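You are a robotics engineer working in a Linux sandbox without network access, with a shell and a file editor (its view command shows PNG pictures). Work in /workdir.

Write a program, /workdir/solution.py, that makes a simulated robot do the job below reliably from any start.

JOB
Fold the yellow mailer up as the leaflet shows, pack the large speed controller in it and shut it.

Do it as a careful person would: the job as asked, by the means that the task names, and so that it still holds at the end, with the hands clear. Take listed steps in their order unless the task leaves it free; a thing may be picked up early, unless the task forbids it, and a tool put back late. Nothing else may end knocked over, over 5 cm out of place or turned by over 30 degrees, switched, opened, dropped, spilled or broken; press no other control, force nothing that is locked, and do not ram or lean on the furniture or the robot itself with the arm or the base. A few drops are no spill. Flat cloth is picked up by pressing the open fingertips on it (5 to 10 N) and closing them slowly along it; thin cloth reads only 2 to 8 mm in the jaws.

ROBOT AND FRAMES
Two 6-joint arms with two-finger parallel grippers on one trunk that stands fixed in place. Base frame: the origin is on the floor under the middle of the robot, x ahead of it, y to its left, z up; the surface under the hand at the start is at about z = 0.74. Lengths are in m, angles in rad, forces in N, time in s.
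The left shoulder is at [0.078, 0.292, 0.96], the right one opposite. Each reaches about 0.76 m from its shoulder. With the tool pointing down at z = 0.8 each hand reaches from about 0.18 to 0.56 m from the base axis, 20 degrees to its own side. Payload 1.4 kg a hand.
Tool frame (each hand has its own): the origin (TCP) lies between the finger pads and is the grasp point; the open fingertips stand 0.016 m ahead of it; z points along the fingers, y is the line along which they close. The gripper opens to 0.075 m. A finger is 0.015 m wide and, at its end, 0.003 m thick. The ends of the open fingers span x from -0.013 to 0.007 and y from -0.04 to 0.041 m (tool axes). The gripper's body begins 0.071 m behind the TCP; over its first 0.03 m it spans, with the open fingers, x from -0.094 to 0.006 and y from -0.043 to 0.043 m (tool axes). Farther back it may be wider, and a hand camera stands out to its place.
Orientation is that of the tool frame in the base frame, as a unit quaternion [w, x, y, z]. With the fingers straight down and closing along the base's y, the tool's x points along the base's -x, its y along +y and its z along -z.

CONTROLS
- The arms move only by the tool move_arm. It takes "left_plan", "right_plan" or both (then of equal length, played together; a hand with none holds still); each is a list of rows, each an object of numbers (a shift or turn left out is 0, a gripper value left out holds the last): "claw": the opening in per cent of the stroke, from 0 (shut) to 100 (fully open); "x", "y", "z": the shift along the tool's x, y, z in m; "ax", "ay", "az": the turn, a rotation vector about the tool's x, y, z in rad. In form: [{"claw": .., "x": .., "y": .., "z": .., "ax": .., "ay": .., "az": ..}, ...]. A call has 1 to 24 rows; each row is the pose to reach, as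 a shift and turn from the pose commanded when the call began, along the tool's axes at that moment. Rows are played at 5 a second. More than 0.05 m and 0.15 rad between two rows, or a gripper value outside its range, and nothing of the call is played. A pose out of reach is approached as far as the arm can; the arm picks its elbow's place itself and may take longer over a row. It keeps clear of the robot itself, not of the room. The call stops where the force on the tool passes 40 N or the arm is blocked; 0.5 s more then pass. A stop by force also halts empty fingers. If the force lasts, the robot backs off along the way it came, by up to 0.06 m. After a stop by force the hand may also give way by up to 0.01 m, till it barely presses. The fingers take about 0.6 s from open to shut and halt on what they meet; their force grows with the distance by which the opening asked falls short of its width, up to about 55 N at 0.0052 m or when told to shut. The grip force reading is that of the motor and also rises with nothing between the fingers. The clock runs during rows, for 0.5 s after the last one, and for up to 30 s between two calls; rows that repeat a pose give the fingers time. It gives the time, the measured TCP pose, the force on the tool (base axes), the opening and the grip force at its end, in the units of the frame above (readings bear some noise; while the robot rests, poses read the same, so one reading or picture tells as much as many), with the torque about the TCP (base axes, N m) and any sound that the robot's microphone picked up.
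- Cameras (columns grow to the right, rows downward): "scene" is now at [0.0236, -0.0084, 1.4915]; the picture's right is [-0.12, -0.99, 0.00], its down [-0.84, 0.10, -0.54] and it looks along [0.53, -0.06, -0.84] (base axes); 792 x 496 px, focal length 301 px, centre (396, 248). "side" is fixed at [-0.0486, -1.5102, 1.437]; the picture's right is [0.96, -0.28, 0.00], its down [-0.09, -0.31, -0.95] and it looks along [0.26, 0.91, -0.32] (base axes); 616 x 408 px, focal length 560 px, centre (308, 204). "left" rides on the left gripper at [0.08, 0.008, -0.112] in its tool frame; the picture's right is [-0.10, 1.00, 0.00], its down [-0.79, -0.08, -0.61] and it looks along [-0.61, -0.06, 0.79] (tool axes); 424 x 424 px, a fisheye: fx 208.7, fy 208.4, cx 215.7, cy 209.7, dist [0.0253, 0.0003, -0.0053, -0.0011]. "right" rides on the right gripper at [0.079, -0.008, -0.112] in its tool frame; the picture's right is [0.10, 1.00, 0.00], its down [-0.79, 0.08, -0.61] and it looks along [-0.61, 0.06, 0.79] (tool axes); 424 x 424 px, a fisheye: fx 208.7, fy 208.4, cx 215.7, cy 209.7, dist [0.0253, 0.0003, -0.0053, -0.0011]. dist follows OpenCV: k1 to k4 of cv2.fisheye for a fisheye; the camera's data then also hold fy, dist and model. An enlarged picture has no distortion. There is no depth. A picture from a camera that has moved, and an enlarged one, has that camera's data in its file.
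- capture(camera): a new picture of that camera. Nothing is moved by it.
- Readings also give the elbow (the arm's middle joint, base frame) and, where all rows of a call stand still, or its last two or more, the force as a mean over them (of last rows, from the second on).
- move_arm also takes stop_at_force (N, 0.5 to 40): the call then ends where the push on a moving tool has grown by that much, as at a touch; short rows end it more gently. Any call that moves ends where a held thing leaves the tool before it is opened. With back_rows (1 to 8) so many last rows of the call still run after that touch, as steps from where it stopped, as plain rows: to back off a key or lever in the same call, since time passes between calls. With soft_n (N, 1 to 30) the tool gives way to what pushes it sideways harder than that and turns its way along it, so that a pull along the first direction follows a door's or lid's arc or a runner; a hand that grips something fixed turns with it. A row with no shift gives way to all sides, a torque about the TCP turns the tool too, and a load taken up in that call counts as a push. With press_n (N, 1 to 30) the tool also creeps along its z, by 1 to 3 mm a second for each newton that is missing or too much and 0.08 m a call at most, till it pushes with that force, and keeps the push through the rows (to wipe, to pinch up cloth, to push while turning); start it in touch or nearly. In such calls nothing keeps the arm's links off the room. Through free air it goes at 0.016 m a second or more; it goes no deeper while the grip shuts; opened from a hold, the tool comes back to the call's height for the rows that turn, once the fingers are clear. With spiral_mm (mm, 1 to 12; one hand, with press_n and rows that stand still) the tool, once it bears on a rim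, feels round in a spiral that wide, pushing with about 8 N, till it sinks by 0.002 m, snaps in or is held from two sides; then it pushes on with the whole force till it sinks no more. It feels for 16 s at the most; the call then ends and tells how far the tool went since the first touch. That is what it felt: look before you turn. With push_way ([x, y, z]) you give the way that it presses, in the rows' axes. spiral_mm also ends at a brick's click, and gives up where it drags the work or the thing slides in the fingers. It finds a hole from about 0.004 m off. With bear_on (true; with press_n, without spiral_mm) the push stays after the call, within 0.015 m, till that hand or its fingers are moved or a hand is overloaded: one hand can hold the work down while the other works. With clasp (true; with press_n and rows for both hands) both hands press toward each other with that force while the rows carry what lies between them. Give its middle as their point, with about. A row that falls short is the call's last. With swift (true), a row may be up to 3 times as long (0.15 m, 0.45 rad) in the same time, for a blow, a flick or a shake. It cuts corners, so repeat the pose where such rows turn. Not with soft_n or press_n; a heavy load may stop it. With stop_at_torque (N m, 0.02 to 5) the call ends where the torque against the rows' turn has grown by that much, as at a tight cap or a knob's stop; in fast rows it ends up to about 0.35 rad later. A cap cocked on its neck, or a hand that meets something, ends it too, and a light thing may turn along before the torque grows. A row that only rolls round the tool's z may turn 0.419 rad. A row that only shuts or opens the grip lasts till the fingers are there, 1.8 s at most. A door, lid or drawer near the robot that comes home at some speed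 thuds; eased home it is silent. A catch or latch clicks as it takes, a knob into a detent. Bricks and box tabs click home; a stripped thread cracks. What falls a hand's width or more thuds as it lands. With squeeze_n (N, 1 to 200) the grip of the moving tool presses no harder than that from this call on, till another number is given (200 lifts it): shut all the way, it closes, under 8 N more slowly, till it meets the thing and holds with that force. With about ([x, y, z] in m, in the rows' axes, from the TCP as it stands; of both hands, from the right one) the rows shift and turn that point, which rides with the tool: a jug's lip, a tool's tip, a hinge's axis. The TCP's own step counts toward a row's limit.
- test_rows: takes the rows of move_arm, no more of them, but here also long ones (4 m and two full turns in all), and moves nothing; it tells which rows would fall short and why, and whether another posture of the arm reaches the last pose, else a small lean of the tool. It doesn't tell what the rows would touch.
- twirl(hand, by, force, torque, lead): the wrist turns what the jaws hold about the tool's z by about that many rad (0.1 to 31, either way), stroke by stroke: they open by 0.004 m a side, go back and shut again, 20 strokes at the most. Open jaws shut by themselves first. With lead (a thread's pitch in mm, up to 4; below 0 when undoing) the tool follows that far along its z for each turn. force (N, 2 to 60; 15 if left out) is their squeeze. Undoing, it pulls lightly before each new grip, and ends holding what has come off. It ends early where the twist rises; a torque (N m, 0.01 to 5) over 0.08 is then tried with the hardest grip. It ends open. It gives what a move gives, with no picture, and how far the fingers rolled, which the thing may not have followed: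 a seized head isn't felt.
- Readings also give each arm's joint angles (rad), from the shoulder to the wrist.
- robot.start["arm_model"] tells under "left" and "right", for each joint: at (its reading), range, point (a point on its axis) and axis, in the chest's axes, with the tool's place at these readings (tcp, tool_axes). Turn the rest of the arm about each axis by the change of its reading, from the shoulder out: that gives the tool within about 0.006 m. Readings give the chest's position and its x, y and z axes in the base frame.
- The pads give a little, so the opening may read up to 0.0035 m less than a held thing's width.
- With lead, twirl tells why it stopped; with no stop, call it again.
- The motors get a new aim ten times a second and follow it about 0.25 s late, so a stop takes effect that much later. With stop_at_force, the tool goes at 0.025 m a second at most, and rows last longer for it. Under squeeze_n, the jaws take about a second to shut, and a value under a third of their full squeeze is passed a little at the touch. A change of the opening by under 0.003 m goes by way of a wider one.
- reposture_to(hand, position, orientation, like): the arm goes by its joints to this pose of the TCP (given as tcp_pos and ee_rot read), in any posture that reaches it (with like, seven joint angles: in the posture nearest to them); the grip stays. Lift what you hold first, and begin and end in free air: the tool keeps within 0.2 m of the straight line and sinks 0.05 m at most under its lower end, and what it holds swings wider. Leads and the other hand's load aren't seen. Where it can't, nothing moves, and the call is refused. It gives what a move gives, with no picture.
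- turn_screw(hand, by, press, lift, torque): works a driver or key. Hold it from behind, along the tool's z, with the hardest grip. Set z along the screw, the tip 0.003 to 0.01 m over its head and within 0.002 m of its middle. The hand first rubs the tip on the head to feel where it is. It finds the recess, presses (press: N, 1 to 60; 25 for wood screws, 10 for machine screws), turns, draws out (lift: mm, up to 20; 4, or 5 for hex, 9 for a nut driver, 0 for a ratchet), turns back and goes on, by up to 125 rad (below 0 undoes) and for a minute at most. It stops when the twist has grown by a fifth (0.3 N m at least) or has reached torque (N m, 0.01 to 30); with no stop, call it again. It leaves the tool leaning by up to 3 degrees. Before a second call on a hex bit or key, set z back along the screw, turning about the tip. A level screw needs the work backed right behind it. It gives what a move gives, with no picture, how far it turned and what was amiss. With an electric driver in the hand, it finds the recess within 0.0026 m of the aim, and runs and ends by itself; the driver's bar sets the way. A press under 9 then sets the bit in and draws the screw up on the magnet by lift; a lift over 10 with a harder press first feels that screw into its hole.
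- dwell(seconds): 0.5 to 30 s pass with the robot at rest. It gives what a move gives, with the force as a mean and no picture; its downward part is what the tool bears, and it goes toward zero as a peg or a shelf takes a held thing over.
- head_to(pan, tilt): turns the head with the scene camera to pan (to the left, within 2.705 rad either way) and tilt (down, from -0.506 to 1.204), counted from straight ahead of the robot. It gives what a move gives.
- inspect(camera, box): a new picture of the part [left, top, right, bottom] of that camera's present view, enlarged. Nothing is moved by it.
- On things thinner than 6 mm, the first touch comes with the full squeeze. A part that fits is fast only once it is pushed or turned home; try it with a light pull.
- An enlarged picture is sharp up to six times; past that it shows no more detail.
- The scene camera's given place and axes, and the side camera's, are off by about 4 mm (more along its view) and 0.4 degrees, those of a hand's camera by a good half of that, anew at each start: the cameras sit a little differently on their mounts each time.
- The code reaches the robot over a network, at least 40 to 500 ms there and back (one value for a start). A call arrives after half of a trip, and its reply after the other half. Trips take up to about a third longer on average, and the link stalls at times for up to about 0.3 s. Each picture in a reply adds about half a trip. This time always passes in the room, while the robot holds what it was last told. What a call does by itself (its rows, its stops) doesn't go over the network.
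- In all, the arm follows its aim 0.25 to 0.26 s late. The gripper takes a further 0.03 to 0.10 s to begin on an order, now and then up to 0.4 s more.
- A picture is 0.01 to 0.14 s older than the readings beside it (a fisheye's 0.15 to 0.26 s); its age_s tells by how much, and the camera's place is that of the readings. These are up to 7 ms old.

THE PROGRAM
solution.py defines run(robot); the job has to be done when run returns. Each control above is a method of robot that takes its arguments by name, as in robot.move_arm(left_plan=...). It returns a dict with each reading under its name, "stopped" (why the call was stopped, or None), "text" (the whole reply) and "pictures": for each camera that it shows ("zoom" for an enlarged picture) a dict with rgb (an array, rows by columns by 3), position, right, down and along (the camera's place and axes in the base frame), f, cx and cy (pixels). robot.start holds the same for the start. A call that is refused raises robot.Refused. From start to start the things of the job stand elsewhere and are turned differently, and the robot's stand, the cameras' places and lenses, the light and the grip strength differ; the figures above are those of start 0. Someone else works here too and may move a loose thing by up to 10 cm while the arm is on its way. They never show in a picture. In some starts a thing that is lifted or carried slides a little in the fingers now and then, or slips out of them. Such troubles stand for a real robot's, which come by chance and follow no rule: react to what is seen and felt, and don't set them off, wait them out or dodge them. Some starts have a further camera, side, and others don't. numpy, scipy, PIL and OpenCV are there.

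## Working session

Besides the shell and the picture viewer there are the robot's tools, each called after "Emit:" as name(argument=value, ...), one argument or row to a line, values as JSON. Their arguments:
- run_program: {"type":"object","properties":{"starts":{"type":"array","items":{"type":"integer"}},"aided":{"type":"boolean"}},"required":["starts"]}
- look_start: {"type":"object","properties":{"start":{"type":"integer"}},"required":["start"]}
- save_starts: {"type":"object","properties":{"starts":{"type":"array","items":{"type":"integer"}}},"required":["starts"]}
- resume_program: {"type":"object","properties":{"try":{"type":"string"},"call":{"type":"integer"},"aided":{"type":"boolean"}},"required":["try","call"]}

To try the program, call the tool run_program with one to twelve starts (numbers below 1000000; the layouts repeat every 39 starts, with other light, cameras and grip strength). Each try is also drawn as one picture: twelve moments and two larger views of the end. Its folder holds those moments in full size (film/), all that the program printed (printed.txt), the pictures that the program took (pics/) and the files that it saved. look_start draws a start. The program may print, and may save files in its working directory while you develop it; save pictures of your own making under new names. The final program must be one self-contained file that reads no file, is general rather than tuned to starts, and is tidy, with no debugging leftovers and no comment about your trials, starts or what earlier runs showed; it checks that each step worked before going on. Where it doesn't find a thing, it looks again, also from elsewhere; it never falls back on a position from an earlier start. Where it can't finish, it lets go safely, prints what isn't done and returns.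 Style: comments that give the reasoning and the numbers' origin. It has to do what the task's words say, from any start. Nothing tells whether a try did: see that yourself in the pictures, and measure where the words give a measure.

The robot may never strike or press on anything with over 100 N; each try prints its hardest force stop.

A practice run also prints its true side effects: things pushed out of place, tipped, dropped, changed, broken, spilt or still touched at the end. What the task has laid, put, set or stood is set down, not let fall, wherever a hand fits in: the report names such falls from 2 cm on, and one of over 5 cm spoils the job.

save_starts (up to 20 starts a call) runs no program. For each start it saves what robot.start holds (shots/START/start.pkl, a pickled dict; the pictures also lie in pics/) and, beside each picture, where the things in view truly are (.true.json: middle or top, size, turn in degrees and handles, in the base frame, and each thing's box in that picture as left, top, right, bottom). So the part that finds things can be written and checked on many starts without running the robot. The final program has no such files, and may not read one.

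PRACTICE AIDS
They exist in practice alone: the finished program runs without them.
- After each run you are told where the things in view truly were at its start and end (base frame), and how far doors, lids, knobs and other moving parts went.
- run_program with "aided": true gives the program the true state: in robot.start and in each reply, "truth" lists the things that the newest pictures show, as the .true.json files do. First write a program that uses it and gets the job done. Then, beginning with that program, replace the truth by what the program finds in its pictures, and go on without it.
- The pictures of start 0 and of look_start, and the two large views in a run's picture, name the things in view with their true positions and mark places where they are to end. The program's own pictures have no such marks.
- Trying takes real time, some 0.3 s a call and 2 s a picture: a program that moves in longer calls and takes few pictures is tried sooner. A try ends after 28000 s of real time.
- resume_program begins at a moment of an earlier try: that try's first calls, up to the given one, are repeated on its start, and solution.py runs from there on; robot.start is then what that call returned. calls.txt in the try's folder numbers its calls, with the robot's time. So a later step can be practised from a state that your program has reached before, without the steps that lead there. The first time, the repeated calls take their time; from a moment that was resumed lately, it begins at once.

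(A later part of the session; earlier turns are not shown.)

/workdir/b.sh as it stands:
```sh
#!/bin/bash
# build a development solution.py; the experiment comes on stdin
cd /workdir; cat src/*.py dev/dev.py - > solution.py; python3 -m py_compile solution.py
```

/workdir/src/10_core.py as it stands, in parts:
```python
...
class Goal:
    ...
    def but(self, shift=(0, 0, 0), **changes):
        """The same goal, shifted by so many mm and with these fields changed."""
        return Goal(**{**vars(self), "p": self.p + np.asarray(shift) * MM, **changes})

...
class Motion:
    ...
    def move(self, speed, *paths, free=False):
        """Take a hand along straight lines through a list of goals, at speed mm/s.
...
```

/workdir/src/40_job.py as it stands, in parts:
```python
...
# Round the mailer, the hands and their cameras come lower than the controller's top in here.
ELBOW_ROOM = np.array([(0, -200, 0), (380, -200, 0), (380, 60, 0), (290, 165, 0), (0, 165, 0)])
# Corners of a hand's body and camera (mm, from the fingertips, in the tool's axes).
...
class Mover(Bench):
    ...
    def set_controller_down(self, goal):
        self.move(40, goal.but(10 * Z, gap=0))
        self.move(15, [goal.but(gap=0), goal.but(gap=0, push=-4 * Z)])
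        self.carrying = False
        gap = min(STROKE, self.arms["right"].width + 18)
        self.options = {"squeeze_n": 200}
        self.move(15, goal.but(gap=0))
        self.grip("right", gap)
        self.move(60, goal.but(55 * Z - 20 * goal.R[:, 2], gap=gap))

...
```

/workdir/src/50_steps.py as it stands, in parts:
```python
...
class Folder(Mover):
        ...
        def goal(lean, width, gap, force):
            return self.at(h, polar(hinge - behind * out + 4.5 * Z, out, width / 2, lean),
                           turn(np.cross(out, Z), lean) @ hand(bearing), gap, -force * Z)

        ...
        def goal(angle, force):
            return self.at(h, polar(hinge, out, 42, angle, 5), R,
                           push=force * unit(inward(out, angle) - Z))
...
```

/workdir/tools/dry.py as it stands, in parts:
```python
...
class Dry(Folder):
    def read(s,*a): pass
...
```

```bash
cd /workdir && python3 - <<'E'
f='src/40_job.py';s=open(f).read()
s=s.replace("(380, 60, 0), (290, 165, 0), (0, 165, 0)])","(380, 60, 0), (300, 110, 0), (0, 110, 0)])")
old="self.move(60, goal.but(55 * Z - 20 * goal.R[:, 2], gap=gap))"
assert old in s;s=s.replace(old,"self.move(60, goal.but(65 * Z, gap=gap))")
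open(f,'w').write(s)
E
python3 tools/dry.py 6 10 12 17 23 27 28 0 34 7
```

```text
6 0.32,0.07 0.32,0.07 ctl(0.52,-0.30) ctl(0.57,-0.08) s cal7 s; 10 0.32,0.07 0.32,0.07 ctl(0.47,-0.10) ctl(0.57,-0.08) s cal7 s; 12 0.33,0.07 0.33,0.07 ctl(0.57,-0.08) s s cal7 s; 17 0.32,0.07 0.32,0.07 ctl(0.34,-0.16) ctl(0.57,-0.26) s cal7 s; 23 0.33,0.08 0.33,0.08 ctl(0.57,-0.08) s s cal7 s; 27 0.37,0.09 0.37,0.09 ctl(0.57,-0.08) s cal6 s; 28 0.33,0.07 0.33,0.07 ctl(0.57,-0.08) s cal7 s; 0 0.33,0.07 0.33,0.07 ctl(0.57,-0.08) s cal7 s; 34 0.36,0.07 0.36,0.07 ctl(0.58,-0.23) s cal7 s; 7 0.33,0.07 0.33,0.07 ctl(0.57,-0.08) s s cal7 s; 
hands:poke_ear1447 10 [(6, 0), (6, 6), (6, 7)]
lim:park994 5 [(0, 10), (0, 23), (1, 17)]
lim:set_controller_down1160 1 [(1, 17)]
table:pick_controller1144 1 [(5, 27)]
table:set_controller_down1154 1 [(5, 27)]
table:set_controller_down1158 1 [(5, 27)]
lim:pry1310 2 [(2, 27), (3, 34)]
```

```bash
cd /workdir && echo 'def experiment(j): j.do_job()' | ./b.sh
```

```text
(no output)
```

Emit:
run_program(
  starts=[28,0,12],
  aided=true,
)

```text
start 28: the program ran to its end; ended at 458 s after 224 calls; force stops 1, the hardest at 40 N; side effects: none; picture: runs/067_start28/film.png
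truly, at the start (base frame, m): yellow mailer middle [0.406, 0.127, 0.741], turned -70.0 degrees; large speed controller middle [0.524, -0.156, 0.758], turned 98.0 degrees; yellow mailer inside top [0.41, 0.128, 0.743], turned -70.0 degrees; blue plug middle [0.372, -0.531, 0.746], turned -180.0 degrees; orange plug middle [0.317, -0.531, 0.746], turned -180.0 degrees; blue lead middle [0.375, -0.415, 0.743]; orange lead middle [0.32, -0.415, 0.743]; red plug middle [0.262, -0.529, 0.746], turned -180.0 degrees; red lead middle [0.265, -0.415, 0.743]; yellow mailer left front ear middle [0.299, 0.197, 0.741], turned to -0.0 degrees (shut 90.0, open 0.0); yellow mailer left outer wall middle [0.369, 0.23, 0.741], turned to -0.0 degrees (shut 90.0, open 0.0); yellow mailer front wall middle [0.333, 0.1, 0.741], turned to 0.0 degrees (shut 90.0, open 0.0); blue plug middle [0.372, -0.298, 0.746], turned 0.0 degrees; yellow mailer left wall top middle [0.359, 0.258, 0.741], turned to -0.0 degrees (shut 90.0, open 0.0); orange plug middle [0.317, -0.298, 0.746], turned 0.0 degrees; yellow mailer left inner wall middle [0.349, 0.285, 0.741], turned to -0.0 degrees (shut 90.0, open 0.0)
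truly, at the end (base frame, m): yellow mailer middle [0.392, 0.066, 0.745], turned -105.0 degrees; large speed controller middle [0.574, -0.105, 0.758], turned 100.0 degrees; yellow mailer inside top [0.396, 0.065, 0.746], turned -105.0 degrees; yellow mailer right inner wall middle [0.349, -0.098, 0.75], turned to 9.2 degrees (shut 90.0, open 0.0); yellow mailer left inner wall middle [0.435, 0.229, 0.748], turned to 6.2 degrees (shut 90.0, open 0.0); yellow mailer left front ear middle [0.365, 0.178, 0.774], turned to -0.2 degrees (shut 90.0, open 0.0); yellow mailer right wall top middle [0.356, -0.07, 0.745], turned to 0.5 degrees (shut 90.0, open 0.0); yellow mailer left wall top middle [0.427, 0.201, 0.745], turned to 0.6 degrees (shut 90.0, open 0.0); yellow mailer right front ear middle [0.313, -0.02, 0.774], turned to -0.9 degrees (shut 90.0, open 0.0); yellow mailer right outer wall middle [0.364, -0.041, 0.745], turned to 0.1 degrees (shut 90.0, open 0.0); yellow mailer left outer wall middle [0.419, 0.172, 0.745], turned to 0.1 degrees (shut 90.0, open 0.0); orange plug middle [0.317, -0.298, 0.746], turned 0.0 degrees; red plug middle [0.262, -0.301, 0.746], turned 0.0 degrees; blue plug middle [0.372, -0.298, 0.746], turned 0.0 degrees; yellow mailer right back ear middle [0.44, -0.053, 0.743], turned to -0.0 degrees (shut 90.0, open 0.0); yellow mailer left back ear middle [0.491, 0.145, 0.743], turned to -0.2 degrees (shut 90.0, open 0.0)
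truly, parts that move: yellow mailer left front ear turns from 90 (shut) to 0 (open) degrees: -0 at the start, -4.2 to 4.3 on the way, -0.2 at the end; yellow mailer left outer wall turns from 90 (shut) to 0 (open) degrees: -0 at the start, -0.2 to 1.2 on the way, 0.1 at the end; yellow mailer front wall turns from 90 (shut) to 0 (open) degrees: 0 at the start, 0 to 136.8 on the way, 79.8 at the end; yellow mailer left wall top turns from 90 (shut) to 0 (open) degrees: -0 at the start, -0 to 11.9 on the way, 0.6 at the end; yellow mailer left inner wall turns from 90 (shut) to 0 (open) degrees: -0 at the start, -0.1 to 24.8 on the way, 6.2 at the end; yellow mailer right inner wall turns from 90 (shut) to 0 (open) degrees: -0 at the start, -0 to 31 on the way, 9.2 at the end; yellow mailer right wall top turns from 90 (shut) to 0 (open) degrees: -0 at the start, -0 to 5 on the way, 0.5 at the end; yellow mailer right outer wall turns from 90 (shut) to 0 (open) degrees: -0 at the start, -0.3 to 0.5 on the way, 0.1 at the end

start 0: the program ran to its end; ended at 426 s after 193 calls; force stops 0; side effects: none; picture: runs/067_start0/film.png
truly, at the start (base frame, m): yellow mailer middle [0.349, 0.117, 0.741], turned -29.0 degrees; large speed controller middle [0.391, -0.152, 0.758], turned 13.0 degrees; yellow mailer inside top [0.351, 0.121, 0.743], turned -29.0 degrees; orange lead middle [0.27, -0.465, 0.743]; orange plug middle [0.267, -0.348, 0.746], turned 0.0 degrees; blue lead middle [0.325, -0.465, 0.743]; blue plug middle [0.322, -0.348, 0.746], turned 0.0 degrees; red lead middle [0.215, -0.465, 0.743]; red plug middle [0.212, -0.351, 0.746], turned 0.0 degrees; yellow mailer left outer wall middle [0.253, 0.171, 0.741], turned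 to -0.0 degrees (shut 90.0, open 0.0); yellow mailer left back ear middle [0.298, 0.234, 0.741], turned to 0.0 degrees (shut 90.0, open 0.0); yellow mailer left wall top middle [0.227, 0.186, 0.741], turned to -0.0 degrees (shut 90.0, open 0.0); yellow mailer left inner wall middle [0.202, 0.2, 0.741], turned to -0.0 degrees (shut 90.0, open 0.0); yellow mailer left front ear middle [0.223, 0.101, 0.741], turned to -0.0 degrees (shut 90.0, open 0.0); yellow mailer back wall middle [0.388, 0.185, 0.741], turned to -0.0 degrees (shut 90.0, open 0.0); orange plug middle [0.267, -0.581, 0.746], turned -180.0 degrees
truly, at the end (base frame, m): yellow mailer middle [0.301, 0.065, 0.742], turned -85.0 degrees; large speed controller middle [0.563, -0.097, 0.758], turned 7.0 degrees; yellow mailer inside top [0.305, 0.065, 0.743], turned -85.0 degrees; orange plug middle [0.267, -0.348, 0.746], turned 0.0 degrees; red plug middle [0.212, -0.351, 0.746], turned 0.0 degrees; blue plug middle [0.322, -0.348, 0.746], turned 0.0 degrees; orange lead middle [0.27, -0.465, 0.743]; red lead middle [0.215, -0.465, 0.743]; blue lead middle [0.325, -0.465, 0.743]; yellow mailer left inner wall middle [0.288, 0.233, 0.742], turned to -0.0 degrees (shut 90.0, open 0.0); yellow mailer left wall top middle [0.29, 0.204, 0.742], turned to 0.6 degrees (shut 90.0, open 0.0); orange plug middle [0.267, -0.581, 0.746], turned -180.0 degrees; red plug middle [0.212, -0.579, 0.746], turned -180.0 degrees; blue plug middle [0.322, -0.581, 0.746], turned -180.0 degrees; yellow mailer left outer wall middle [0.292, 0.174, 0.741], turned to -0.0 degrees (shut 90.0, open 0.0); yellow mailer left front ear middle [0.217, 0.16, 0.742], turned to 1.3 degrees (shut 90.0, open 0.0)
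truly, parts that move: yellow mailer left outer wall turns from 90 (shut) to 0 (open) degrees: -0 at the start, -0.1 to 1.5 on the way, -0 at the end; yellow mailer left back ear turns from 90 (shut) to 0 (open) degrees: 0 at the start, 0 to 16.9 on the way, 2 at the end; yellow mailer left wall top turns from 90 (shut) to 0 (open) degrees: -0 at the start, -0 to 0.6 on the way, 0.6 at the end; yellow mailer left inner wall turns from 90 (shut) to 0 (open) degrees: -0 at the start, -0 to -0 on the way, -0 at the end; yellow mailer left front ear turns from 90 (shut) to 0 (open) degrees: -0 at the start, -0 to 1.4 on the way, 1.3 at the end; yellow mailer back wall turns from 90 (shut) to 0 (open) degrees: -0 at the start, -0 to 26.7 on the way, 5.6 at the end; yellow mailer left lid wing turns from 90 (shut) to 0 (open) degrees: 0 at the start, 0 to 0.1 on the way, 0 at the end; yellow mailer right front ear turns from 90 (shut) to 0 (open) degrees: -0 at the start, -0 to -0 on the way, 0 at the end

start 12: the program ran to its end; ended at 463 s after 217 calls; force stops 0; side effects: none; picture: runs/067_start12/film.png
truly, at the start (base frame, m): yellow mailer middle [0.383, 0.339, 0.741], turned -114.0 degrees; large speed controller middle [0.47, -0.037, 0.758], turned -162.0 degrees; yellow mailer inside top [0.387, 0.338, 0.743], turned -114.0 degrees; orange lead middle [0.32, -0.315, 0.743]; red lead middle [0.265, -0.315, 0.743]; blue lead middle [0.375, -0.315, 0.743]; orange plug middle [0.317, -0.431, 0.746], turned 180.0 degrees; red plug middle [0.262, -0.429, 0.746], turned 180.0 degrees; blue plug middle [0.372, -0.431, 0.746], turned 180.0 degrees; yellow mailer right front ear middle [0.272, 0.277, 0.741], turned to -0.0 degrees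 (shut 90.0, open 0.0); orange plug middle [0.317, -0.199, 0.746], turned 0.0 degrees; yellow mailer front wall middle [0.312, 0.371, 0.741], turned to 0.0 degrees (shut 90.0, open 0.0); red plug middle [0.262, -0.201, 0.746], turned 0.0 degrees; blue plug middle [0.372, -0.199, 0.746], turned 0.0 degrees; yellow mailer right outer wall middle [0.338, 0.239, 0.741], turned to -0.0 degrees (shut 90.0, open 0.0); yellow mailer right wall top middle [0.326, 0.212, 0.741], turned to -0.0 degrees (shut 90.0, open 0.0)
truly, at the end (base frame, m): yellow mailer middle [0.36, 0.079, 0.749], turned -105.0 degrees; large speed controller middle [0.585, -0.079, 0.758], turned -166.0 degrees; yellow mailer inside top [0.364, 0.078, 0.75], turned -105.0 degrees; red plug middle [0.262, -0.201, 0.746], turned 0.0 degrees; orange plug middle [0.317, -0.199, 0.746], turned 0.0 degrees; yellow mailer right inner wall middle [0.316, -0.083, 0.753], turned to 9.0 degrees (shut 90.0, open 0.0); yellow mailer left inner wall middle [0.404, 0.242, 0.753], turned to 8.3 degrees (shut 90.0, open 0.0); yellow mailer left front ear middle [0.336, 0.192, 0.781], turned to 0.1 degrees (shut 90.0, open 0.0); yellow mailer right wall top middle [0.323, -0.056, 0.749], turned to 0.4 degrees (shut 90.0, open 0.0); yellow mailer left wall top middle [0.396, 0.214, 0.749], turned to 0.6 degrees (shut 90.0, open 0.0); blue plug middle [0.372, -0.199, 0.746], turned 0.0 degrees; yellow mailer right front ear middle [0.282, -0.006, 0.781], turned to -1.1 degrees (shut 90.0, open 0.0); yellow mailer right outer wall middle [0.331, -0.027, 0.749], turned to 0.1 degrees (shut 90.0, open 0.0); yellow mailer left outer wall middle [0.388, 0.186, 0.749], turned to 0.2 degrees (shut 90.0, open 0.0); red lead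 middle [0.265, -0.315, 0.743]; yellow mailer right back ear middle [0.406, -0.039, 0.742], turned to -0.0 degrees (shut 90.0, open 0.0)
truly, parts that move: yellow mailer right front ear turns from 90 (shut) to 0 (open) degrees: -0 at the start, -3.7 to 0.2 on the way, -1.1 at the end; yellow mailer front wall turns from 90 (shut) to 0 (open) degrees: 0 at the start, 0 to 136.5 on the way, 79.3 at the end; yellow mailer right outer wall turns from 90 (shut) to 0 (open) degrees: -0 at the start, -0.3 to 0.4 on the way, 0.1 at the end; yellow mailer right wall top turns from 90 (shut) to 0 (open) degrees: -0 at the start, -0 to 10.1 on the way, 0.4 at the end; yellow mailer left front ear turns from 90 (shut) to 0 (open) degrees: -0 at the start, -3.7 to 3.9 on the way, 0.1 at the end; yellow mailer left outer wall turns from 90 (shut) to 0 (open) degrees: -0 at the start, -0.3 to 1 on the way, 0.2 at the end; yellow mailer right lid wing turns from 90 (shut) to 0 (open) degrees: 0 at the start, 0 to 0.1 on the way, 0 at the end; yellow mailer right back ear turns from 90 (shut) to 0 (open) degrees: 0 at the start, 0 to 0 on the way, -0 at the end
```

```bash
cd /workdir; for s in 28 0 12; do echo "== $s"; cut -c1-230 runs/067_start$s/log.txt | grep -v ' ctl ' ; done
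```

```text
== 28
4 blank 0.404 0.127 -70.0 [-1.6 -0.5]
table 0.20 -0.23 ['0.350 0.065', '0.350 0.065', '0.395 0.065']
6 >> slide the mailer into reach
6 >> set the speed controller aside
30 blank 0.362 0.073 -82.9 [-0.9 -1. ]
32 >> slide the mailer into reach
40 blank 0.362 0.073 -82.9 [-0.8 -1.6]
42 >> slide the mailer into reach
50 blank 0.357 0.066 -86.6 [-0.2 -2.2]
71 cal left 9
86 cal right 7
87 see t153 0.357 0.066 -86.6  ERR[-0.1  0. ] 0.4 t0 
87 >> loosen the back wall
98 see t176 0.357 0.066 -86.5 B=3 ERR[-0.1  0.5] 0.5 t0 
98 >> loosen the back wall
109 see t199 0.357 0.066 -86.7 B=6 ERR[-0.3  0. ] 0.3 t0 
109 >> loosen the left wall
120 see t222 0.357 0.066 -86.5 lI=6 ERR[-0.4  0.2] 0.5 t0 
120 >> loosen the right wall
130 see t245 0.357 0.067 -86.9 rI=10 ERR[-0.4 -0.4] 0.1 t0 
130 >> pry up the front wall
141 see t269 0.357 0.066 -86.9 F=15 ERR[0.4 0.4] 0.1 t0 
141 >> pry up the front wall
152 see t293 0.358 0.066 -87.2 F=25 ERR[-0.4  0. ] -0.2 t0 
152 >> pry up the front wall
162 see t316 0.365 0.066 -87.8 F=31 ERR[ 0.2 -0.4] 0.2 t0 
162 >> pry up the front wall
173 see t341 0.366 0.065 -88.4 F=59 ERR[-0.3  0.2] 0.6 t1 
173 >> fold the front wall
190 see t382 0.371 0.066 -92.1 F=75 ERR[-0.2 -0.2] -0.1 t8 
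190 >> fold the front wall
  !! 200 ['stopped in row 4 (left hand): the force on the tool passed its limit at 40 N (the readings are from after the ']
  TROUBLE ['fold', 'crease', 'move', 'follow', 'follow'] Failed('stopped in row 4 (left hand): the force on the tool passed its limit at 40 N (the readings are from after the stop); the commanded pose is now the measured one')
  !! 201 []
  !! 202 []
  !! 203 []
  !! 204 []
  !! 205 []
208 see t419 0.386 0.064 -100.0 F=78 ERR[ 0.4 -0.7] 0.0 t8 
208 >> fold the front wall
  !! 209 []
  !! 210 []
  !! 211 []
  !! 212 []
  !! 213 []
  !! 214 []
  !! 215 []
  !! 216 []
  !! 217 []
  !! 218 []
  !! 219 []
  !! 220 []
  !! 221 []
  !! 222 []
  !! 223 []
224 see t458 0.391 0.063 -104.5  ERR[ 0.5 -0.3] 0.5 t4 
EXC [('experiment', 1881), ('do_job', 1728), ('raise_front', 1371), ('ensure', 1849), ('ensure', 1052)] Failed('could not fold the front wall: stopped in row 4 (left hand): the force on the tool passed its limit at 40 N (the readi
== 0
4 blank 0.354 0.121 -29.8 [4.7 3.7]
table 0.20 -0.28 ['0.322 0.065', '0.322 0.065', '0.395 0.065']
6 >> slide the mailer into reach
6 >> set the speed controller aside
31 blank 0.339 0.075 -75.4 [ 7.9 -0. ]
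33 >> slide the mailer into reach
41 blank 0.335 0.069 -81.3 [ 8.6 -0.8]
43 >> slide the mailer into reach
51 blank 0.332 0.068 -83.2 [ 8.4 -0.8]
53 >> slide the mailer into reach
61 blank 0.331 0.067 -84.8 [ 8.3 -1. ]
63 >> slide the mailer into reach
71 blank 0.331 0.067 -85.0 [ 9.  -1.2]
73 >> slide the mailer into reach
81 blank 0.330 0.067 -85.2 [ 8.3 -1.2]
83 >> slide the mailer into reach
91 blank 0.330 0.066 -85.9 [ 8.6 -1.6]
93 >> slide the mailer into reach
101 blank 0.330 0.067 -86.0 [ 8.8 -0.4]
122 cal left 9
137 cal right 7
138 see t303 0.330 0.067 -86.0  ERR[-0.  0.] -0.0 t0 
138 >> loosen the back wall
151 see t333 0.321 0.065 -85.5 B=3 ERR[ 0.5 -0.3] -0.5 t0 
151 >> loosen the back wall
163 see t361 0.310 0.064 -85.7  ERR[0.7 0.4] -0.7 t0 
163 >> loosen the left wall
  !! 167 ["left hand out of reach, approached as far as the arm can: row 5 (row 5: the arm would meet the robot's body; short by 0.013 m and 0.035 rad)"]
  TROUBLE ['step', 'pry', 'press', 'move', 'follow', 'follow'] Failed('a hand fell short')
173 see t382 0.310 0.064 -85.7  ERR[0.7 0.4] -0.7 t0 
173 >> loosen the left wall
  !! 176 ["left hand out of reach, approached as far as the arm can: row 5 (row 5: the arm would meet the robot's body; short by 0.013 m and 0.035 rad)"]
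  TROUBLE ['step', 'pry', 'press', 'move', 'follow', 'follow'] Failed('a hand fell short')
182 see t402 0.310 0.064 -85.7  ERR[0.7 0.3] -0.7 t0 
182 >> loosen the left wall
  !! 187 ["left hand out of reach, approached as far as the arm can: row 4 (row 4: the arm would meet the robot's body; short by 0.004 m and 0.017 rad)"]
  TROUBLE ['step', 'pry', 'press', 'move', 'follow', 'follow'] Failed('a hand fell short')
193 see t425 0.310 0.064 -85.7  ERR[0.7 0.3] -0.7 t0 
EXC [('experiment', 1881), ('do_job', 1727), ('loosen', 1320), ('ensure', 1849), ('ensure', 1052)] Failed('could not loosen the left wall: a hand fell short')
== 12
4 blank 0.379 0.329 -114.0 [ -3.8 -10. ]
table 0.20 -0.14 ['0.343 0.071', '0.343 0.071', '0.395 0.065']
6 >> slide the mailer into reach
6 >> set the speed controller aside
31 blank 0.340 0.151 -99.9 [-1.4 -7.8]
33 >> slide the mailer into reach
41 blank 0.339 0.076 -91.4 [-1.3 -5. ]
62 cal left 9
77 cal right 7
78 see t146 0.339 0.076 -91.4  ERR[0. 0.] -0.4 t0 
78 >> loosen the back wall
91 see t173 0.335 0.075 -90.7 B=3 ERR[0.1 0.4] 0.3 t0 
91 >> loosen the back wall
102 see t196 0.337 0.075 -90.9  ERR[-0.2  0.9] 0.1 t0 
102 >> loosen the left wall
112 see t218 0.338 0.071 -90.4 B=6 lI=8 ERR[0.2 0.9] -0.4 t0 
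112 >> loosen the right wall
122 see t242 0.338 0.071 -90.6 rI=9 ERR[-0.1  0.5] 0.4 t0 
122 >> pry up the front wall
134 see t268 0.337 0.071 -90.6 F=13 ERR[0.4 0.6] 0.4 t0 
134 >> pry up the front wall
144 see t291 0.335 0.071 -90.5 F=24 ERR[0.3 0.3] 0.5 t0 
144 >> pry up the front wall
154 see t314 0.339 0.070 -91.0 F=28 ERR[-0.1  0.4] 0.0 t0 
154 >> pry up the front wall
164 see t338 0.339 0.070 -91.0 F=59 ERR[-0.1  0.4] -0.0 t2 
164 >> fold the front wall
181 see t380 0.346 0.072 -95.7 F=63 ERR[ 0.  -0.1] 0.3 t8 lfe:-16/1 rfe:-5/-1
181 >> fold the front wall
200 see t422 0.352 0.073 -100.2  ERR[-0.2 -0. ] -0.2 t8 lfe:-16/1 rfe:-5/-1
200 >> fold the front wall
217 see t462 0.359 0.074 -105.1  ERR[-0.  -0.1] -0.1 t8 lfe:-12/0 rfe:-5/-1
EXC [('experiment', 1881), ('do_job', 1728), ('raise_front', 1371), ('ensure', 1849), ('ensure', 1052)] Failed('could not fold the front wall: it did not stay so')
```

```bash
cd /workdir && awk '$1>=164 && $1<=181' runs/067_start12/detail.txt | cut -c1-210; echo; awk '$1>=138 && $1<=151' runs/067_start0/detail.txt | cut -c1-200; echo;  awk '$1>=193 && $1<=201' runs/067_start28/detail.txt | cut -c1-200
```

```text
165 ready:998 lag[ 0  0 -1] lag[ 1 -1  0] L[-230.3,-30.3,119.0]f[-2,2,0] R[231.3,-30.6,119.5]f[0,2,1] m[-5,1,3] 0 t2 
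166 press:1002 lag[ 0 -1  0] R[50.1,20.9,50.8]f[3,-2,2] m[-5,1,3] 0 t2 
167 press:1004 lag[-1 -2  0] R[49.3,19.9,11.9]f[0,0,1] m[-5,1,3] 0 t2 
168 press:1006 lag[ 0 -2  2] R[50.2,20.3,7.6]f[-1,0,18] m[-5,1,1] 0 t0 
169 fold:1355 lag[ 0 -1  0] L[-42.2,-100.6,89.7]f[0,3,-1] m[-5,1,1] 0 t0 
170 fold:1356 lag[2 0 0] L[-40.5,-99.5,36.0]f[0,1,3] m[-5,1,1] 0 t0 
171 fold:1357 lag[-3 -6 -5] lag[ 1 -2  2] L[-45.3,-31.2,29.5]f[-1,-7,6] m[-5,1,1] 0 t0 F=135 lO=0.0 lfe=-0.8
172 crease:1335 lag[-10 -26 -14] L[-52.5,-45.9,16.0]f[1,-8,6] m[-5,1,1] 0 t0 F=129 rfe=-1.4
173 crease:1335 lag[-10 -28 -11]  m[-5,1,1] 0 t0 F=130
174 crease:1335 lag[-18 -37 -21] L[-60.1,-53.1,3.7]f[2,-8,8] m[-6,1,1] -1 t0 F=110 lfe=3.9
175 crease:1339 lag[-18 -37 -22]  m[-6,1,1] -1 t0 
177 crease:1341 lag[-6 -3 -3] L[-47.5,-48.9,40.5]f[-1,4,-2] R[49.5,21.8,7.7]f[1,1,16] m[-7,7,1] -5 t0 F=87 lfe=1.3
178 fold:1362 lag[0 0 0] L[-41.7,-72.3,45.3]f[1,4,-1] m[-7,7,1] -5 t0 F=73
179 lift:1012 lag[-1 -1 -1] lag[-3  2  2] L[-42.9,-73.3,114.0]f[1,0,-3] R[47.2,23.7,78.3]f[0,0,-3] m[-7,8,8] -5 t8 B=8
180 ready:998 lag[-1 -1 -1] lag[-1  0  0] L[-231.2,-31.4,119.4]f[2,-2,-1] R[229.2,-29.7,120.5]f[-3,2,-1] m[-7,8,8] -5 t8 

139 press:1002 lag[ 0  0 -1] L[-95.7,67.9,31.8]f[-3,-2,1]w75 g0 m[-1,-9,2] 0 t0 
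140 press:1004 lag[ 2  0 -1] L[-93.5,68.1,8.0]f[0,0,2]w75 g0 m[-1,-9,2] 0 t0 
141 press:1005 lag[ 1  2 -1] L[-95.3,69.9,7.6]f[-2,-3,0]w75 g0 m[-1,-9,2] 0 t0 
142 press:1005 lag[ 1  0 -1] L[-94.6,68.4,7.5]f[2,3,-3]w75 g0 m[-1,-9,2] 0 t0 
143 press:1005 lag[ 0 -1  0] L[-96.5,66.7,8.1]f[2,3,-2]w75 g0 m[-1,-9,2] 0 t0 
144 press:1006 lag[ 2 -3  1] L[-94.3,65.0,3.3]f[0,-2,20]w75 g0 m[-1,-9,2] 0 t0 
145 pry:1304 lag[ 0  5 -1] L[-96.1,70.7,2.1]f[2,3,20]w62 g11 m[-2,-8,2] 0 t0 
147 pry:1306 lag[ 0  4 -3] L[-95.9,66.6,13.5]f[-1,5,14]w54 g6 m[-1,-11,3] 0 t1 B=19 lbe=17
148 pry:1307 lag[-1  9  1] L[-96.9,74.6,18.4]f[-1,1,9]w74 g0 m[-1,-18,2] 0 t0 B=3.2 lbe=1.7
149 lift:1012 lag[-7  3  1] L[-103.0,68.4,48.0]f[0,0,-3]w75 g0 m[-1,-18,2] 1 t0 
150 park:994 lag[1 0 0]  m[-1,-18,2] 1 t0 

193 press:1004 lag[-1 -2 -1] R[49.4,19.7,11.5]f[0,1,1] m[-2,0,8] 0 t7 
194 press:1006 lag[-1 -4  1] R[48.8,18.5,6.9]f[-3,1,12] m[-2,-1,1] 0 t0 
195 fold:1355 lag[0 1 0] L[-41.8,-99.2,90.1]f[0,3,0] m[-2,-1,1] 0 t0 
196 fold:1356 lag[1 1 0] L[-41.5,-99.4,36.5]f[-1,0,3] m[-2,-1,1] 0 t0 
197 fold:1357 lag[-3 -6 -6] lag[-2 -4  1] L[-44.9,-31.2,29.1]f[-1,-7,6] m[-2,-1,1] 0 t0 F=137 lfe=-3.7 rfe=-3.8
198 crease:1335 lag[ -6 -28 -13] L[-48.4,-46.1,14.8]f[-1,-8,7] m[-2,-1,1] 0 t0 F=134 lfe=-1.4 rfe=-1.4
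199 crease:1335 lag[ -7 -30 -10]  m[-2,0,1] 0 t0 
201 back_off:1034 lag[-1 -4 -4] L[-55.8,-53.5,4.8]f[1,1,0] R[72.3,11.9,34.7]f[-3,3,-2] m[-1,15,2] -8 t0 F=83 lfe=1.5
```

```bash
cd /workdir && grep -n "def " old/exp/p1.py | head -40; grep -n -A22 "def fold_front\|def front" old/exp/p1.py | cut -c1-220 | head -60
```

```text
1:def pry(j,h,H,u,L,cam,sq=15,P=24,angs=(15,30),claw=100,side=(0,0)):
14:def polar(c,r,a,off,u):
17:def normal(a,u): return polar((0,0,0),0,a,-1,u)
18:def lever(j,h,H,u,L,cam,rest,top=28,P=22,sq=15):
22:    def goal(lean,w,claw,P):
25:    def width(lean):
42:def holder(j,h,f=(0,0,0),P=16,x=18): return j.at((SIDE[h]*x,-12,6.5),hand(270+90*SIDE[h],(SIDE[h]*35,-8)),0,(-f[0],-f[1],-P))
43:def mir(h,b,lx,ly): return hand(270+SIDE[h]*(b-270),(SIDE[h]*lx,ly))
44:def drag(j,h,x,y):
48:def ready(j,*hs): j.swing(**{h:j.at((SIDE[h]*230,-30,120),mir(h,360,25,-10),0) for h in hs or HANDS})
49:def holder2(j,h,f=(0,0,0),P=20): return j.at((SIDE[h]*36,-16,5.5),mir(h,270,12,-18),0,(-f[0],-f[1],-P))
50:def spatula(j,h):
57:def roll_goal(j,h,phi,r=27,y=-19,k=1):
66:def roll(j,h,steps,snap=()):
76:def lag(j,h): return 'lag%s'%np.round((j.arms[h].pose()[0]-j.arms[h].goal.p)@j.place.R*1000).astype(int)
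77:def tip(j,h): return j.place.to_mailer(j.arms[h].pose()[0])
78:def crease(j,h,H,u,R,r=42):
85:def front_sweep(j):
92:def back_sweep(j):
95:    def back(a,r=163,M=.2,slide=0): return j.at(polar(H(a),r,a,5,Y),RB(a),0,M/r/MM*(normal(a,Y)-slide*polar((0,0,0),1,a,0,Y)))
106:def poke(j,h,sy):
109:    def g(e,k=1,r=38,off=7,x=0):
117:def ears(j,h):
121:def shift(j,x,y,yaw,P=6):
126:def nudge(j,h):
134:def side(j,h,snap=(),first=True):
145:def latch(j,h):
157:def safe(j,*a,**k):
162:def grip(j,h,w,**o):
164:def wing(j,h,yh=54,z=92,wend=11):
169:    def g(e,k=1,x=0):
181:def lidpt(a,l,off=0): return polar((0,51.5,54.4),l,90+a,off,Y)
182:def flappt(a,f,r,off=0): return polar(lidpt(a,99.6),r,90+a+f,off,Y)
183:def tilted(h,th,lx=24): return turn(X,th)@mir(h,360,lx,0)
85:def front_sweep(j):
86-    hold=lambda f,P=22:j.at((50,22,6),mir('right',360,35,-5),0,(0,-f[1]*.6,-P))
87-    j.press(22,right=hold([0,0],0));H=np.array([-42,-51.5,1.5]);R=mir('left',360,30,-5);SKIP[:]=['front']
88-    j.swing(left=j.at((-42,-100,90),R,0));j.move(80,left=j.at((-42,-100,36),R,0))
89-    F=[(a,k*unit(normal(a,-Y)-Z*.6)) for a,k in((90,3),(105,5),(120,7),(135,8))]
90-    j.move(40,left=[j.at(polar(H,42,a,5,-Y),R,0,f) for a,f in F],right=[hold(f) for a,f in F]);j.tell()
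91-    crease(j,'left',H,-Y,R);j.move(left=j.at((-42,-72,45),R,0));j.lift('left','right',by=70);ready(j,'left');ANG.update({'front':88,'left front ear':-20,'right front ear':-20});j.tell('front')
92-def back_sweep(j):
93-    j.press(16,above=65,right=j.at((30,5,6),mir('right',360,28,-14),0));SKIP[:]=['flap','lid']
94-    H=lambda a:np.array([np.interp(a,(90,125),(-48,-25)),51.5,1.5]);RB=lambda a:mir('left',270,np.interp(a,(100,135),(45,20)),np.interp(a,(20,70),(-20,0)))
95-    def back(a,r=163,M=.2,slide=0): return j.at(polar(H(a),r,a,5,Y),RB(a),0,M/r/MM*(normal(a,Y)-slide*polar((0,0,0),1,a,0,Y)))
96-    j.swing(left=j.at((-95,217,60),RB(0),0));j.move(60,True,left=j.at((-85,217,9),RB(0),0));j.settle('left')
97-    j.move(30,left=[j.at(p,RB(0),0) for p in((-66,217,9),(-50,214,22))]);j.tell('under');SKIP[:]=['flap','lid','left wing']
98-    j.move(70,left=[back(a) for a in range(15,91,15)]);j.tell('90 '+lag(j,'left'))
99-    j.move(100,left=[back(a,M=0) for a in(75,60,45)]);ANG.update(back=40,lid=8);j.lift('right',by=70);j.tell('rest')
100-    j.press(22,above=60,right=j.at((174,0,6.5),mir('right',360,38,0),90));SKIP[:]=['flap','lid','left wing','back']
101-    for S in(((60,163,.1),(75,163),(90,158,.25,.5)),((105,135,.3,1),(120,110,.3,1)),((130,85,.3,1),(135,62,.3,1),(138,44,.3,1))):
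102-        j.move(60,left=[back(*a) for a in S]);j.tell(lag(j,'left'))
103-    crease(j,'left',H(140),Y,RB(140));j.snap('b',('side',),at=(0,0,60),rad=.17)
104-    ANG.update({'back':88,'lid':8,'left back ear':-20,'right back ear':-20})
105-    j.move(70,left=[j.at((-40,62,47),mir('left',270,35,3),0),j.at((-70,85,60),mir('left',270,45,3),0),j.at((-170,85,100),mir('left',270,45,0),0)]);SKIP[:]=[];j.lift('right');ready(j);j.tell('back')
106-def poke(j,h,sy):
107-    top=162 if sy>0 else 146
```

```bash
cd /workdir && sed -n 78,84p old/exp/p1.py | cut -c1-260
```

```text
def crease(j,h,H,u,R,r=42):
    for a,F in((145,10),(150,14),(153,17),(155,20),(157,23),(159,26)):
        j.move(40,**{h:j.at(polar(H,r,a,5,u),R,0,F*unit(normal(a,u)-Z))})
        d=tip(j,h)-H;got=np.degrees(np.arctan2(d[2],d@u)+np.arcsin(6/np.hypot(d[2],d@u)));j.tell('crease %.0f'%got)
        if got>145: break
    F*=.8;j.move(**{h:j.at(polar(H,r,a,5,u),R,0,F*unit(normal(a,u)-Z))});j.wait(4);j.tell('held')
    j.move(50,**{h:[j.at(polar(H,r,a,5,u),R,0,k*F*unit(normal(a,u)-Z)) for a,k in((148,.6),(138,.2),(120,0),(105,0))]})
```

```bash
cd /workdir && grep -l "crease" runs/0[0-6]*/log.txt | tr '\n' ' '; for f in $(grep -l "crease 1" runs/0[0-6]*/log.txt | head -3); do echo $f; grep -B2 -A1 "crease 1" $f | cut -c1-170 | head -12; done; grep -n -A8 "def lead" old/*.py old/*/*.py | cut -c1-170 | head -24
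```

```text
runs/040_start28/log.txt runs/041_start28/log.txt runs/067_start28/log.txt runs/040_start28/log.txt
108  L[-43.1,-28.0,32.1]f[0,-7,8] R[47.3,19.6,9.3]f[0,0,13] m[1,2,1] 0 t0 B=6 F=137 lI=6 lfe=-5 rI=9 rfe=-5
109 crease 141 L[-42.8,-25.8,29.7]f[0,-7,12] m[1,2,1] 0 t0 F=142 lfe=-16 rfe=-16
110 crease 146 L[-43.0,-23.9,27.4]f[0,-7,17] m[1,2,1] 0 t0 F=147 lfe=-27 rfe=-27
111 crease 150 L[-42.7,-22.5,25.3]f[0,-7,19] m[1,2,1] 0 t0 F=150 lfe=-40 rfe=-40
115 front L[-41.7,-72.6,116.0]f[1,0,-3] R[48.0,23.1,77.0]f[-2,1,-3] m[1,2,6] 0 t5 F=94 lfe=-39 rfe=-39
runs/041_start28/log.txt
108  L[-42.6,-28.4,32.1]f[1,-7,8] R[46.1,19.0,9.3]f[-1,2,13] m[1,2,1] 0 t0 B=6 F=137 lI=6 lfe=-4.1 rI=9 rfe=-4.1
109 crease 141 L[-42.5,-26.1,29.4]f[0,-7,13] m[1,2,1] 0 t0 F=142 lfe=-16 rfe=-16
110 crease 145 L[-42.1,-24.4,27.5]f[0,-7,16] m[1,2,1] 0 t0 F=146 lfe=-26 rfe=-26
112 held L[-42.1,-23.6,26.1]f[1,-6,13] m[1,2,1] 0 t0 F=148 lfe=-35 rfe=-35
--
132 lag[-6  0 -9] L[-33.8,1.2,90.6]f[0,4,1] R[160.7,-2.6,8.2]f[-3,2,15]w75 g0 m[6,-7,2] -1 t0 B=117 lid=7 rO=0.1 rw=-6
133 lag[ -8 -13   3] L[-33.3,9.5,38.1]f[-2,-6,14] R[161.0,-2.6,8.0]f[-4,2,17]w75 g0 m[6,-7,1] -1 t0 B=140 lbe=-6 lid=1.5 rbe=-6
134 crease 148 L[-32.5,7.3,35.6]f[-2,1,14] R[161.0,-2.7,7.9]f[-2,3,17]w75 g0 m[6,-7,1] -1 t0 B=144 lbe=-14 rbe=-14
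136 held L[-32.8,5.3,33.4]f[-2,2,10] R[161.3,-2.9,7.9]f[-2,2,17]w75 g0 m[6,-7,1] -1 t0 B=147 lbe=-26 rbe=-26
old/src/10_core.py:130:    def lead(self, q, way, push):
old/src/10_core.py-131-        """How far the command must lie from q to overcome friction this way and to push."""
old/src/10_core.py-132-        p, R, J, at = self.chain(q)
old/src/10_core.py-133-        load = J[:3].T @ push / STIFFNESS
old/src/10_core.py-134-        # The robot counts as blocked when some 0.14 m or 0.45 rad off its command.
old/src/10_core.py-135-        load /= max(1, np.linalg.norm(J[:3] @ load) / 0.105, np.linalg.norm(J[3:] @ load) / 0.33)
old/src/10_core.py-136-        borne = np.abs(load * STIFFNESS - self.weight(p, R, J, at))
old/src/10_core.py-137-        return load + way * (np.where(way > 0, *self.trail) + TRAIL_PER_LOAD * borne)
old/src/10_core.py-138-grep: old/*.py: No such file or directory
```

```bash
cd /workdir && grep -n -A26 "def follow" old/src/10_core.py | cut -c1-150 | tail -22; grep -n -A6 "^def hand" old/src/*.py | tail -3;  grep -n -A1 "^def normal\|^def polar" old/exp/p1.py | cut -c1-200; grep -h "blank\|place" runs/040_start28/log.txt | head -3
```

```text
302-        plans, last_ways = {}, {}
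303-        for h, track in tracks.items():
304-            arm = self.arms[h]
305-            # A first row takes up the slack; the last step is eased out and then held.
306-            track = [(arm.joints(), arm.goal.but(claw=track[0][1].claw))] + track
307-            track.insert(-1, (0.25 * track[-2][0] + 0.75 * track[-1][0], track[-1][1]))
308-            rates = np.gradient([q for q, _ in track], axis=0)
309-            ways = np.clip(rates / 0.0005, -1, 1)
310-            rates[[0, -1]] = 0
311-            plans[h] = []
312-            for (q, goal), way, rate in zip(track, ways, rates):
313-                lead = arm.lead(q, way, goal.push)
314-                plans[h].append((q + lead - arm.slack(lead) + WRIST_LAG * rate, goal.claw))
315-            plans[h].append(plans[h][-1])
316-            arm.goal, last_ways[h] = track[-1][1], ways[-1]
317-        count = len(next(iter(plans.values())))
318-        for part in np.array_split(np.arange(count), -(-count // 24)):
319-            self.play({h: [plan[i] for i in part] for h, plan in plans.items()})
320-        for h, way in last_ways.items() if free else ():
321-            short = np.clip((tracks[h][-1][0] - self.arms[h].joints()) * way, -0.008, 0.008)
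322-            self.arms[h].trail += 0.4 * short * [way == 1, way == -1]
323-
old/src/40_job.py-97-    then its body leans by lean degrees toward x and y.
old/src/40_job.py-98-    """
old/src/40_job.py-99-    return rot(np.radians([-lean[1], lean[0], 0])) @ turn(Z, camera) @ np.diag([1.0, -1, -1])
14:def polar(c,r,a,off,u):
15-    a=np.radians(a);u=np.array(u,float)
--
17:def normal(a,u): return polar((0,0,0),0,a,-1,u)
18-def lever(j,h,H,u,L,cam,rest,top=28,P=22,sq=15):
```

```bash
cd /workdir && ls runs/067_start12/ | grep -v "^see_\|^ctl_" | tr '\n' ' '; ls runs/067_start12/film | tr '\n' ' '; sed -n 170,173p runs/067_start12/calls.txt | cut -c1-200; ls runs/040_start28 | tr '\n' ' '
```

```text
calls.txt cks.pkl detail.txt film film.png hand_0008.pkl log.txt pics printed.txt solution.py table_0006.pkl 00_0s.png 01_17s.png 02_41s.png 03_66s.png 04_80s.png 05_110s.png 06_139s.png 07_177s.png 08_225s.png 09_299s.png 10_380s.png 11_463s.png 170 355.0 s move_arm
171 358.7 s move_arm
172 360.1 s move_arm
173 361.6 s move_arm
calls.txt cks.pkl film film.png log.txt printed.txt rec.pkl solution.py 
```

```bash
cd /workdir && awk '$1>=136 && $1<=163' runs/067_start12/detail.txt | grep "pry:\|1006" | cut -c1-150; echo; awk '$1>=153 && $1<=172' runs/067_start28/detail.txt | grep "pry:\|1006"| cut -c1-150; echo; awk '$1>=88 && $1<=130' runs/067_start28/detail.txt | grep "pry:130[67]"| cut -c1-150
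```

```text
137 press:1006 lag[1 0 1] L[-53.7,-71.3,3.3]f[1,3,20]w74 g0 m[-5,1,1] -0 t0 
138 pry:1304 lag[ 1 -4  0] L[-53.8,-72.5,2.9]f[0,-4,23]w65 g6 m[-5,-2,1] -0 t0 
140 pry:1306 lag[ 1 -4 -1] L[-53.8,-65.7,19.1]f[1,-7,22]w58 g8 m[-5,-1,1] -0 t0 F=54
141 pry:1307 lag[ 1 -6  1] L[-53.7,-72.8,24.0]f[0,2,10]w74 g0 m[-5,-1,1] -0 t0 F=23
147 press:1006 lag[1 0 1] L[-53.5,-69.7,3.6]f[0,2,20]w74 g0 m[-5,1,2] -0 t0 
148 pry:1304 lag[ 1 -5  0] L[-54.2,-70.4,3.0]f[0,-5,24]w61 g12 m[-5,-2,1] 1 t0 
150 pry:1306 lag[  1 -10  -2] L[-53.6,-67.0,16.8]f[0,-7,22]w46 g7 m[-4,3,1] -0 t0 F=58 lO=0.9
151 pry:1307 lag[  2 -13   2] L[-53.2,-77.5,24.8]f[1,1,9]w75 g0 m[-4,4,2] -0 t0 F=26
157 press:1006 lag[2 0 1] L[-53.5,-68.2,3.7]f[1,2,21]w74 g0 m[-5,1,2] -0 t0 
158 pry:1304 lag[ 1 -4  0] L[-54.1,-68.3,3.0]f[1,-4,24]w60 g8 m[-6,-2,1] -0 t0 F=29 lT=0.8
160 pry:1306 lag[  1  10 -11] L[-54.0,-45.1,8.0]f[0,-1,18]w14 g4 m[-6,-2,1] -0 t0 F=117
161 pry:1307 lag[ 2 -9  1] L[-53.0,-72.8,24.4]f[1,2,9]w74 g0 m[-5,0,1] -0 t0 F=57

155 press:1006 lag[ 3 -2  1] L[-52.1,-71.0,3.0]f[1,3,20]w74 g0 m[-2,0,2] 0 t0 
156 pry:1304 lag[ 2 -4  0] L[-53.0,-69.6,2.7]f[1,-4,21]w65 g8 m[-2,-3,1] 0 t0 
158 pry:1306 lag[ 1 -6 -3] L[-54.1,-62.7,16.2]f[0,-5,20]w44 g16 m[-1,7,1] -1 t0 B=8 F=60
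159 pry:1307 lag[ 2 -9  2] L[-53.2,-73.6,24.8]f[1,3,10]w74 g0 m[-1,7,2] -1 t0 F=30
166 press:1006 lag[1 0 1] L[-53.8,-67.5,3.3]f[1,2,20]w74 g0 m[-2,1,2] -0 t0 
167 pry:1304 lag[ 0 -4  0] L[-54.5,-66.7,2.4]f[1,-3,22]w61 g9 m[-2,-1,1] -0 t0 F=32
169 pry:1306 lag[  0   9 -12] L[-55.1,-43.7,6.5]f[-1,-3,18]w10 g3 m[-1,1,1] -0 t0 F=117
170 pry:1307 lag[ 0 -8  1] L[-54.6,-70.2,24.7]f[1,2,8]w74 g0 m[-1,1,1] -0 t0 F=59

94 pry:1306 lag[ 1  3 -2] L[-94.9,65.8,13.9]f[1,6,18]w62 g10 m[-2,2,3] -0 t1 B=23 lbe=15
95 pry:1307 lag[0 6 0] L[-96.4,71.6,17.8]f[-1,0,9]w74 g0 m[-2,1,2] -0 t0 B=4.0 lbe=-0.0 lid=-1.2
105 pry:1306 lag[ 1  3 -2] L[-94.8,65.9,13.7]f[0,7,19]w61 g9 m[-3,2,3] -0 t1 B=30 lO=1.2 lbe=11 lfe=1.2
106 pry:1307 lag[2 5 1] L[-94.1,71.1,17.9]f[0,-1,10]w74 g0 m[-2,0,2] -0 t0 B=6 lO=0.0 lbe=-0.3
116 pry:1306 lag[-7  1 -2] L[-160.1,-24.4,18.2]f[-7,-2,14]w56 g7 m[-4,0,2] -0 t0 lI=25 lT=12
117 pry:1307 lag[-11   1   2] L[-167.7,-24.4,23.6]f[1,2,8]w74 g0 m[-3,0,2] -0 t0 lI=6 lT=1.4
126 pry:1306 lag[10 -2 -4] R[163.3,-26.9,16.0]f[4,-1,18]w52 g14 m[-1,0,2] -0 t0 rI=31 rT=5
127 pry:1307 lag[16 -2  1] R[172.4,-26.8,23.3]f[-1,3,8]w74 g0 m[-2,0,2] -0 t0 rI=9 rT=1.4
```

```bash
cd /workdir && awk '$1<=60' runs/067_start0/detail.txt | grep "slide:\|1006" | cut -c1-170; awk '$1<=50' runs/067_start28/detail.txt | grep "slide:\|1006" | cut -c1-170|tail -4; grep -h " ctl " runs/067_start*/log.txt | cut -c1-70 | awk 'NR%4==1'
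```

```text
25 press:1006 lag[ 2 -1  2] lag[0 3 9] L[-117.9,24.3,7.8]f[1,1,5] R[119.9,-17.3,15.0]f[1,0,7] m[-2,-4,1] 1 t0 
27 slide:1106 lag[-2  4  0] lag[ 8 15 13] L[-39.8,56.5,5.8]f[-7,0,9] R[50.8,-163.0,18.8]f[6,3,10] m[3,-51,1] -45 t0 
36 press:1006 lag[0 0 1] lag[-4  1 11] L[-119.5,10.5,7.1]f[1,1,5] R[116.1,-19.3,16.7]f[0,-2,12] m[-2,-8,2] 0 t0 
37 slide:1106 lag[-4 -6  0] lag[-1 21 13] L[-112.6,15.4,5.7]f[-5,-4,11] R[115.1,-48.0,19.1]f[2,7,10] m[2,-13,1] -6 t0 
46 press:1006 lag[0 2 1] lag[-2  0 11] L[-120.1,-3.2,7.3]f[1,2,4] R[118.2,-5.1,16.7]f[1,-2,13] m[-2,-8,2] 0 t0 
47 slide:1106 lag[-2 -4  0] lag[-4 19 12] L[-119.4,-4.1,5.8]f[-4,-7,10] R[116.3,-17.4,18.3]f[1,7,10] m[-1,-10,1] -2 t0 
56 press:1006 lag[0 1 1] lag[-3 -1 11] L[-119.6,-4.2,7.0]f[2,1,4] R[116.5,-5.7,16.8]f[2,-3,14] m[-2,-8,2] 0 t0 
57 slide:1106 lag[-2 -3  0] lag[-4 15 12] R[116.1,-14.5,18.3]f[0,7,9] m[-1,-9,2] -1 t0 
35 press:1006 lag[0 0 1] lag[-3  6  9] L[-120.3,-4.5,6.8]f[1,2,4] R[116.7,1.3,15.3]f[1,-2,9] m[-2,1,1] -0 t0 
36 slide:1106 lag[-7 -3 -1] lag[-11 -10   9] L[-120.5,-6.4,5.1]f[-10,-5,16] R[114.3,-42.4,14.8]f[-1,2,13] m[-2,1,2] -0 t0 
45 press:1006 lag[2 1 1] lag[-2  1  9] L[-118.1,-3.6,6.7]f[0,2,4] R[118.5,-4.2,14.9]f[0,-1,10] m[-1,1,2] -0 t0 
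46 slide:1106 lag[0 0 0] lag[-2  9  9] L[-112.7,-3.5,5.8]f[-4,-4,9] R[123.1,-23.8,15.3]f[0,6,9] m[5,-6,1] -4 t0 
6 ctl 0.394 -0.147 12 ([0.391, -0.152, 0.758], 13.0, 0)
53 ctl 0.571 -0.098 6 ([0.563, -0.097, 0.758], 7.0, 0)
93 ctl 0.571 -0.098 6 ([0.563, -0.097, 0.758], 7.0, 0)
33 ctl 0.586 -0.086 12 ([0.585, -0.079, 0.758], -166.0, 0)
32 ctl 0.576 -0.106 102 ([0.574, -0.105, 0.758], 100.0, 0)
```

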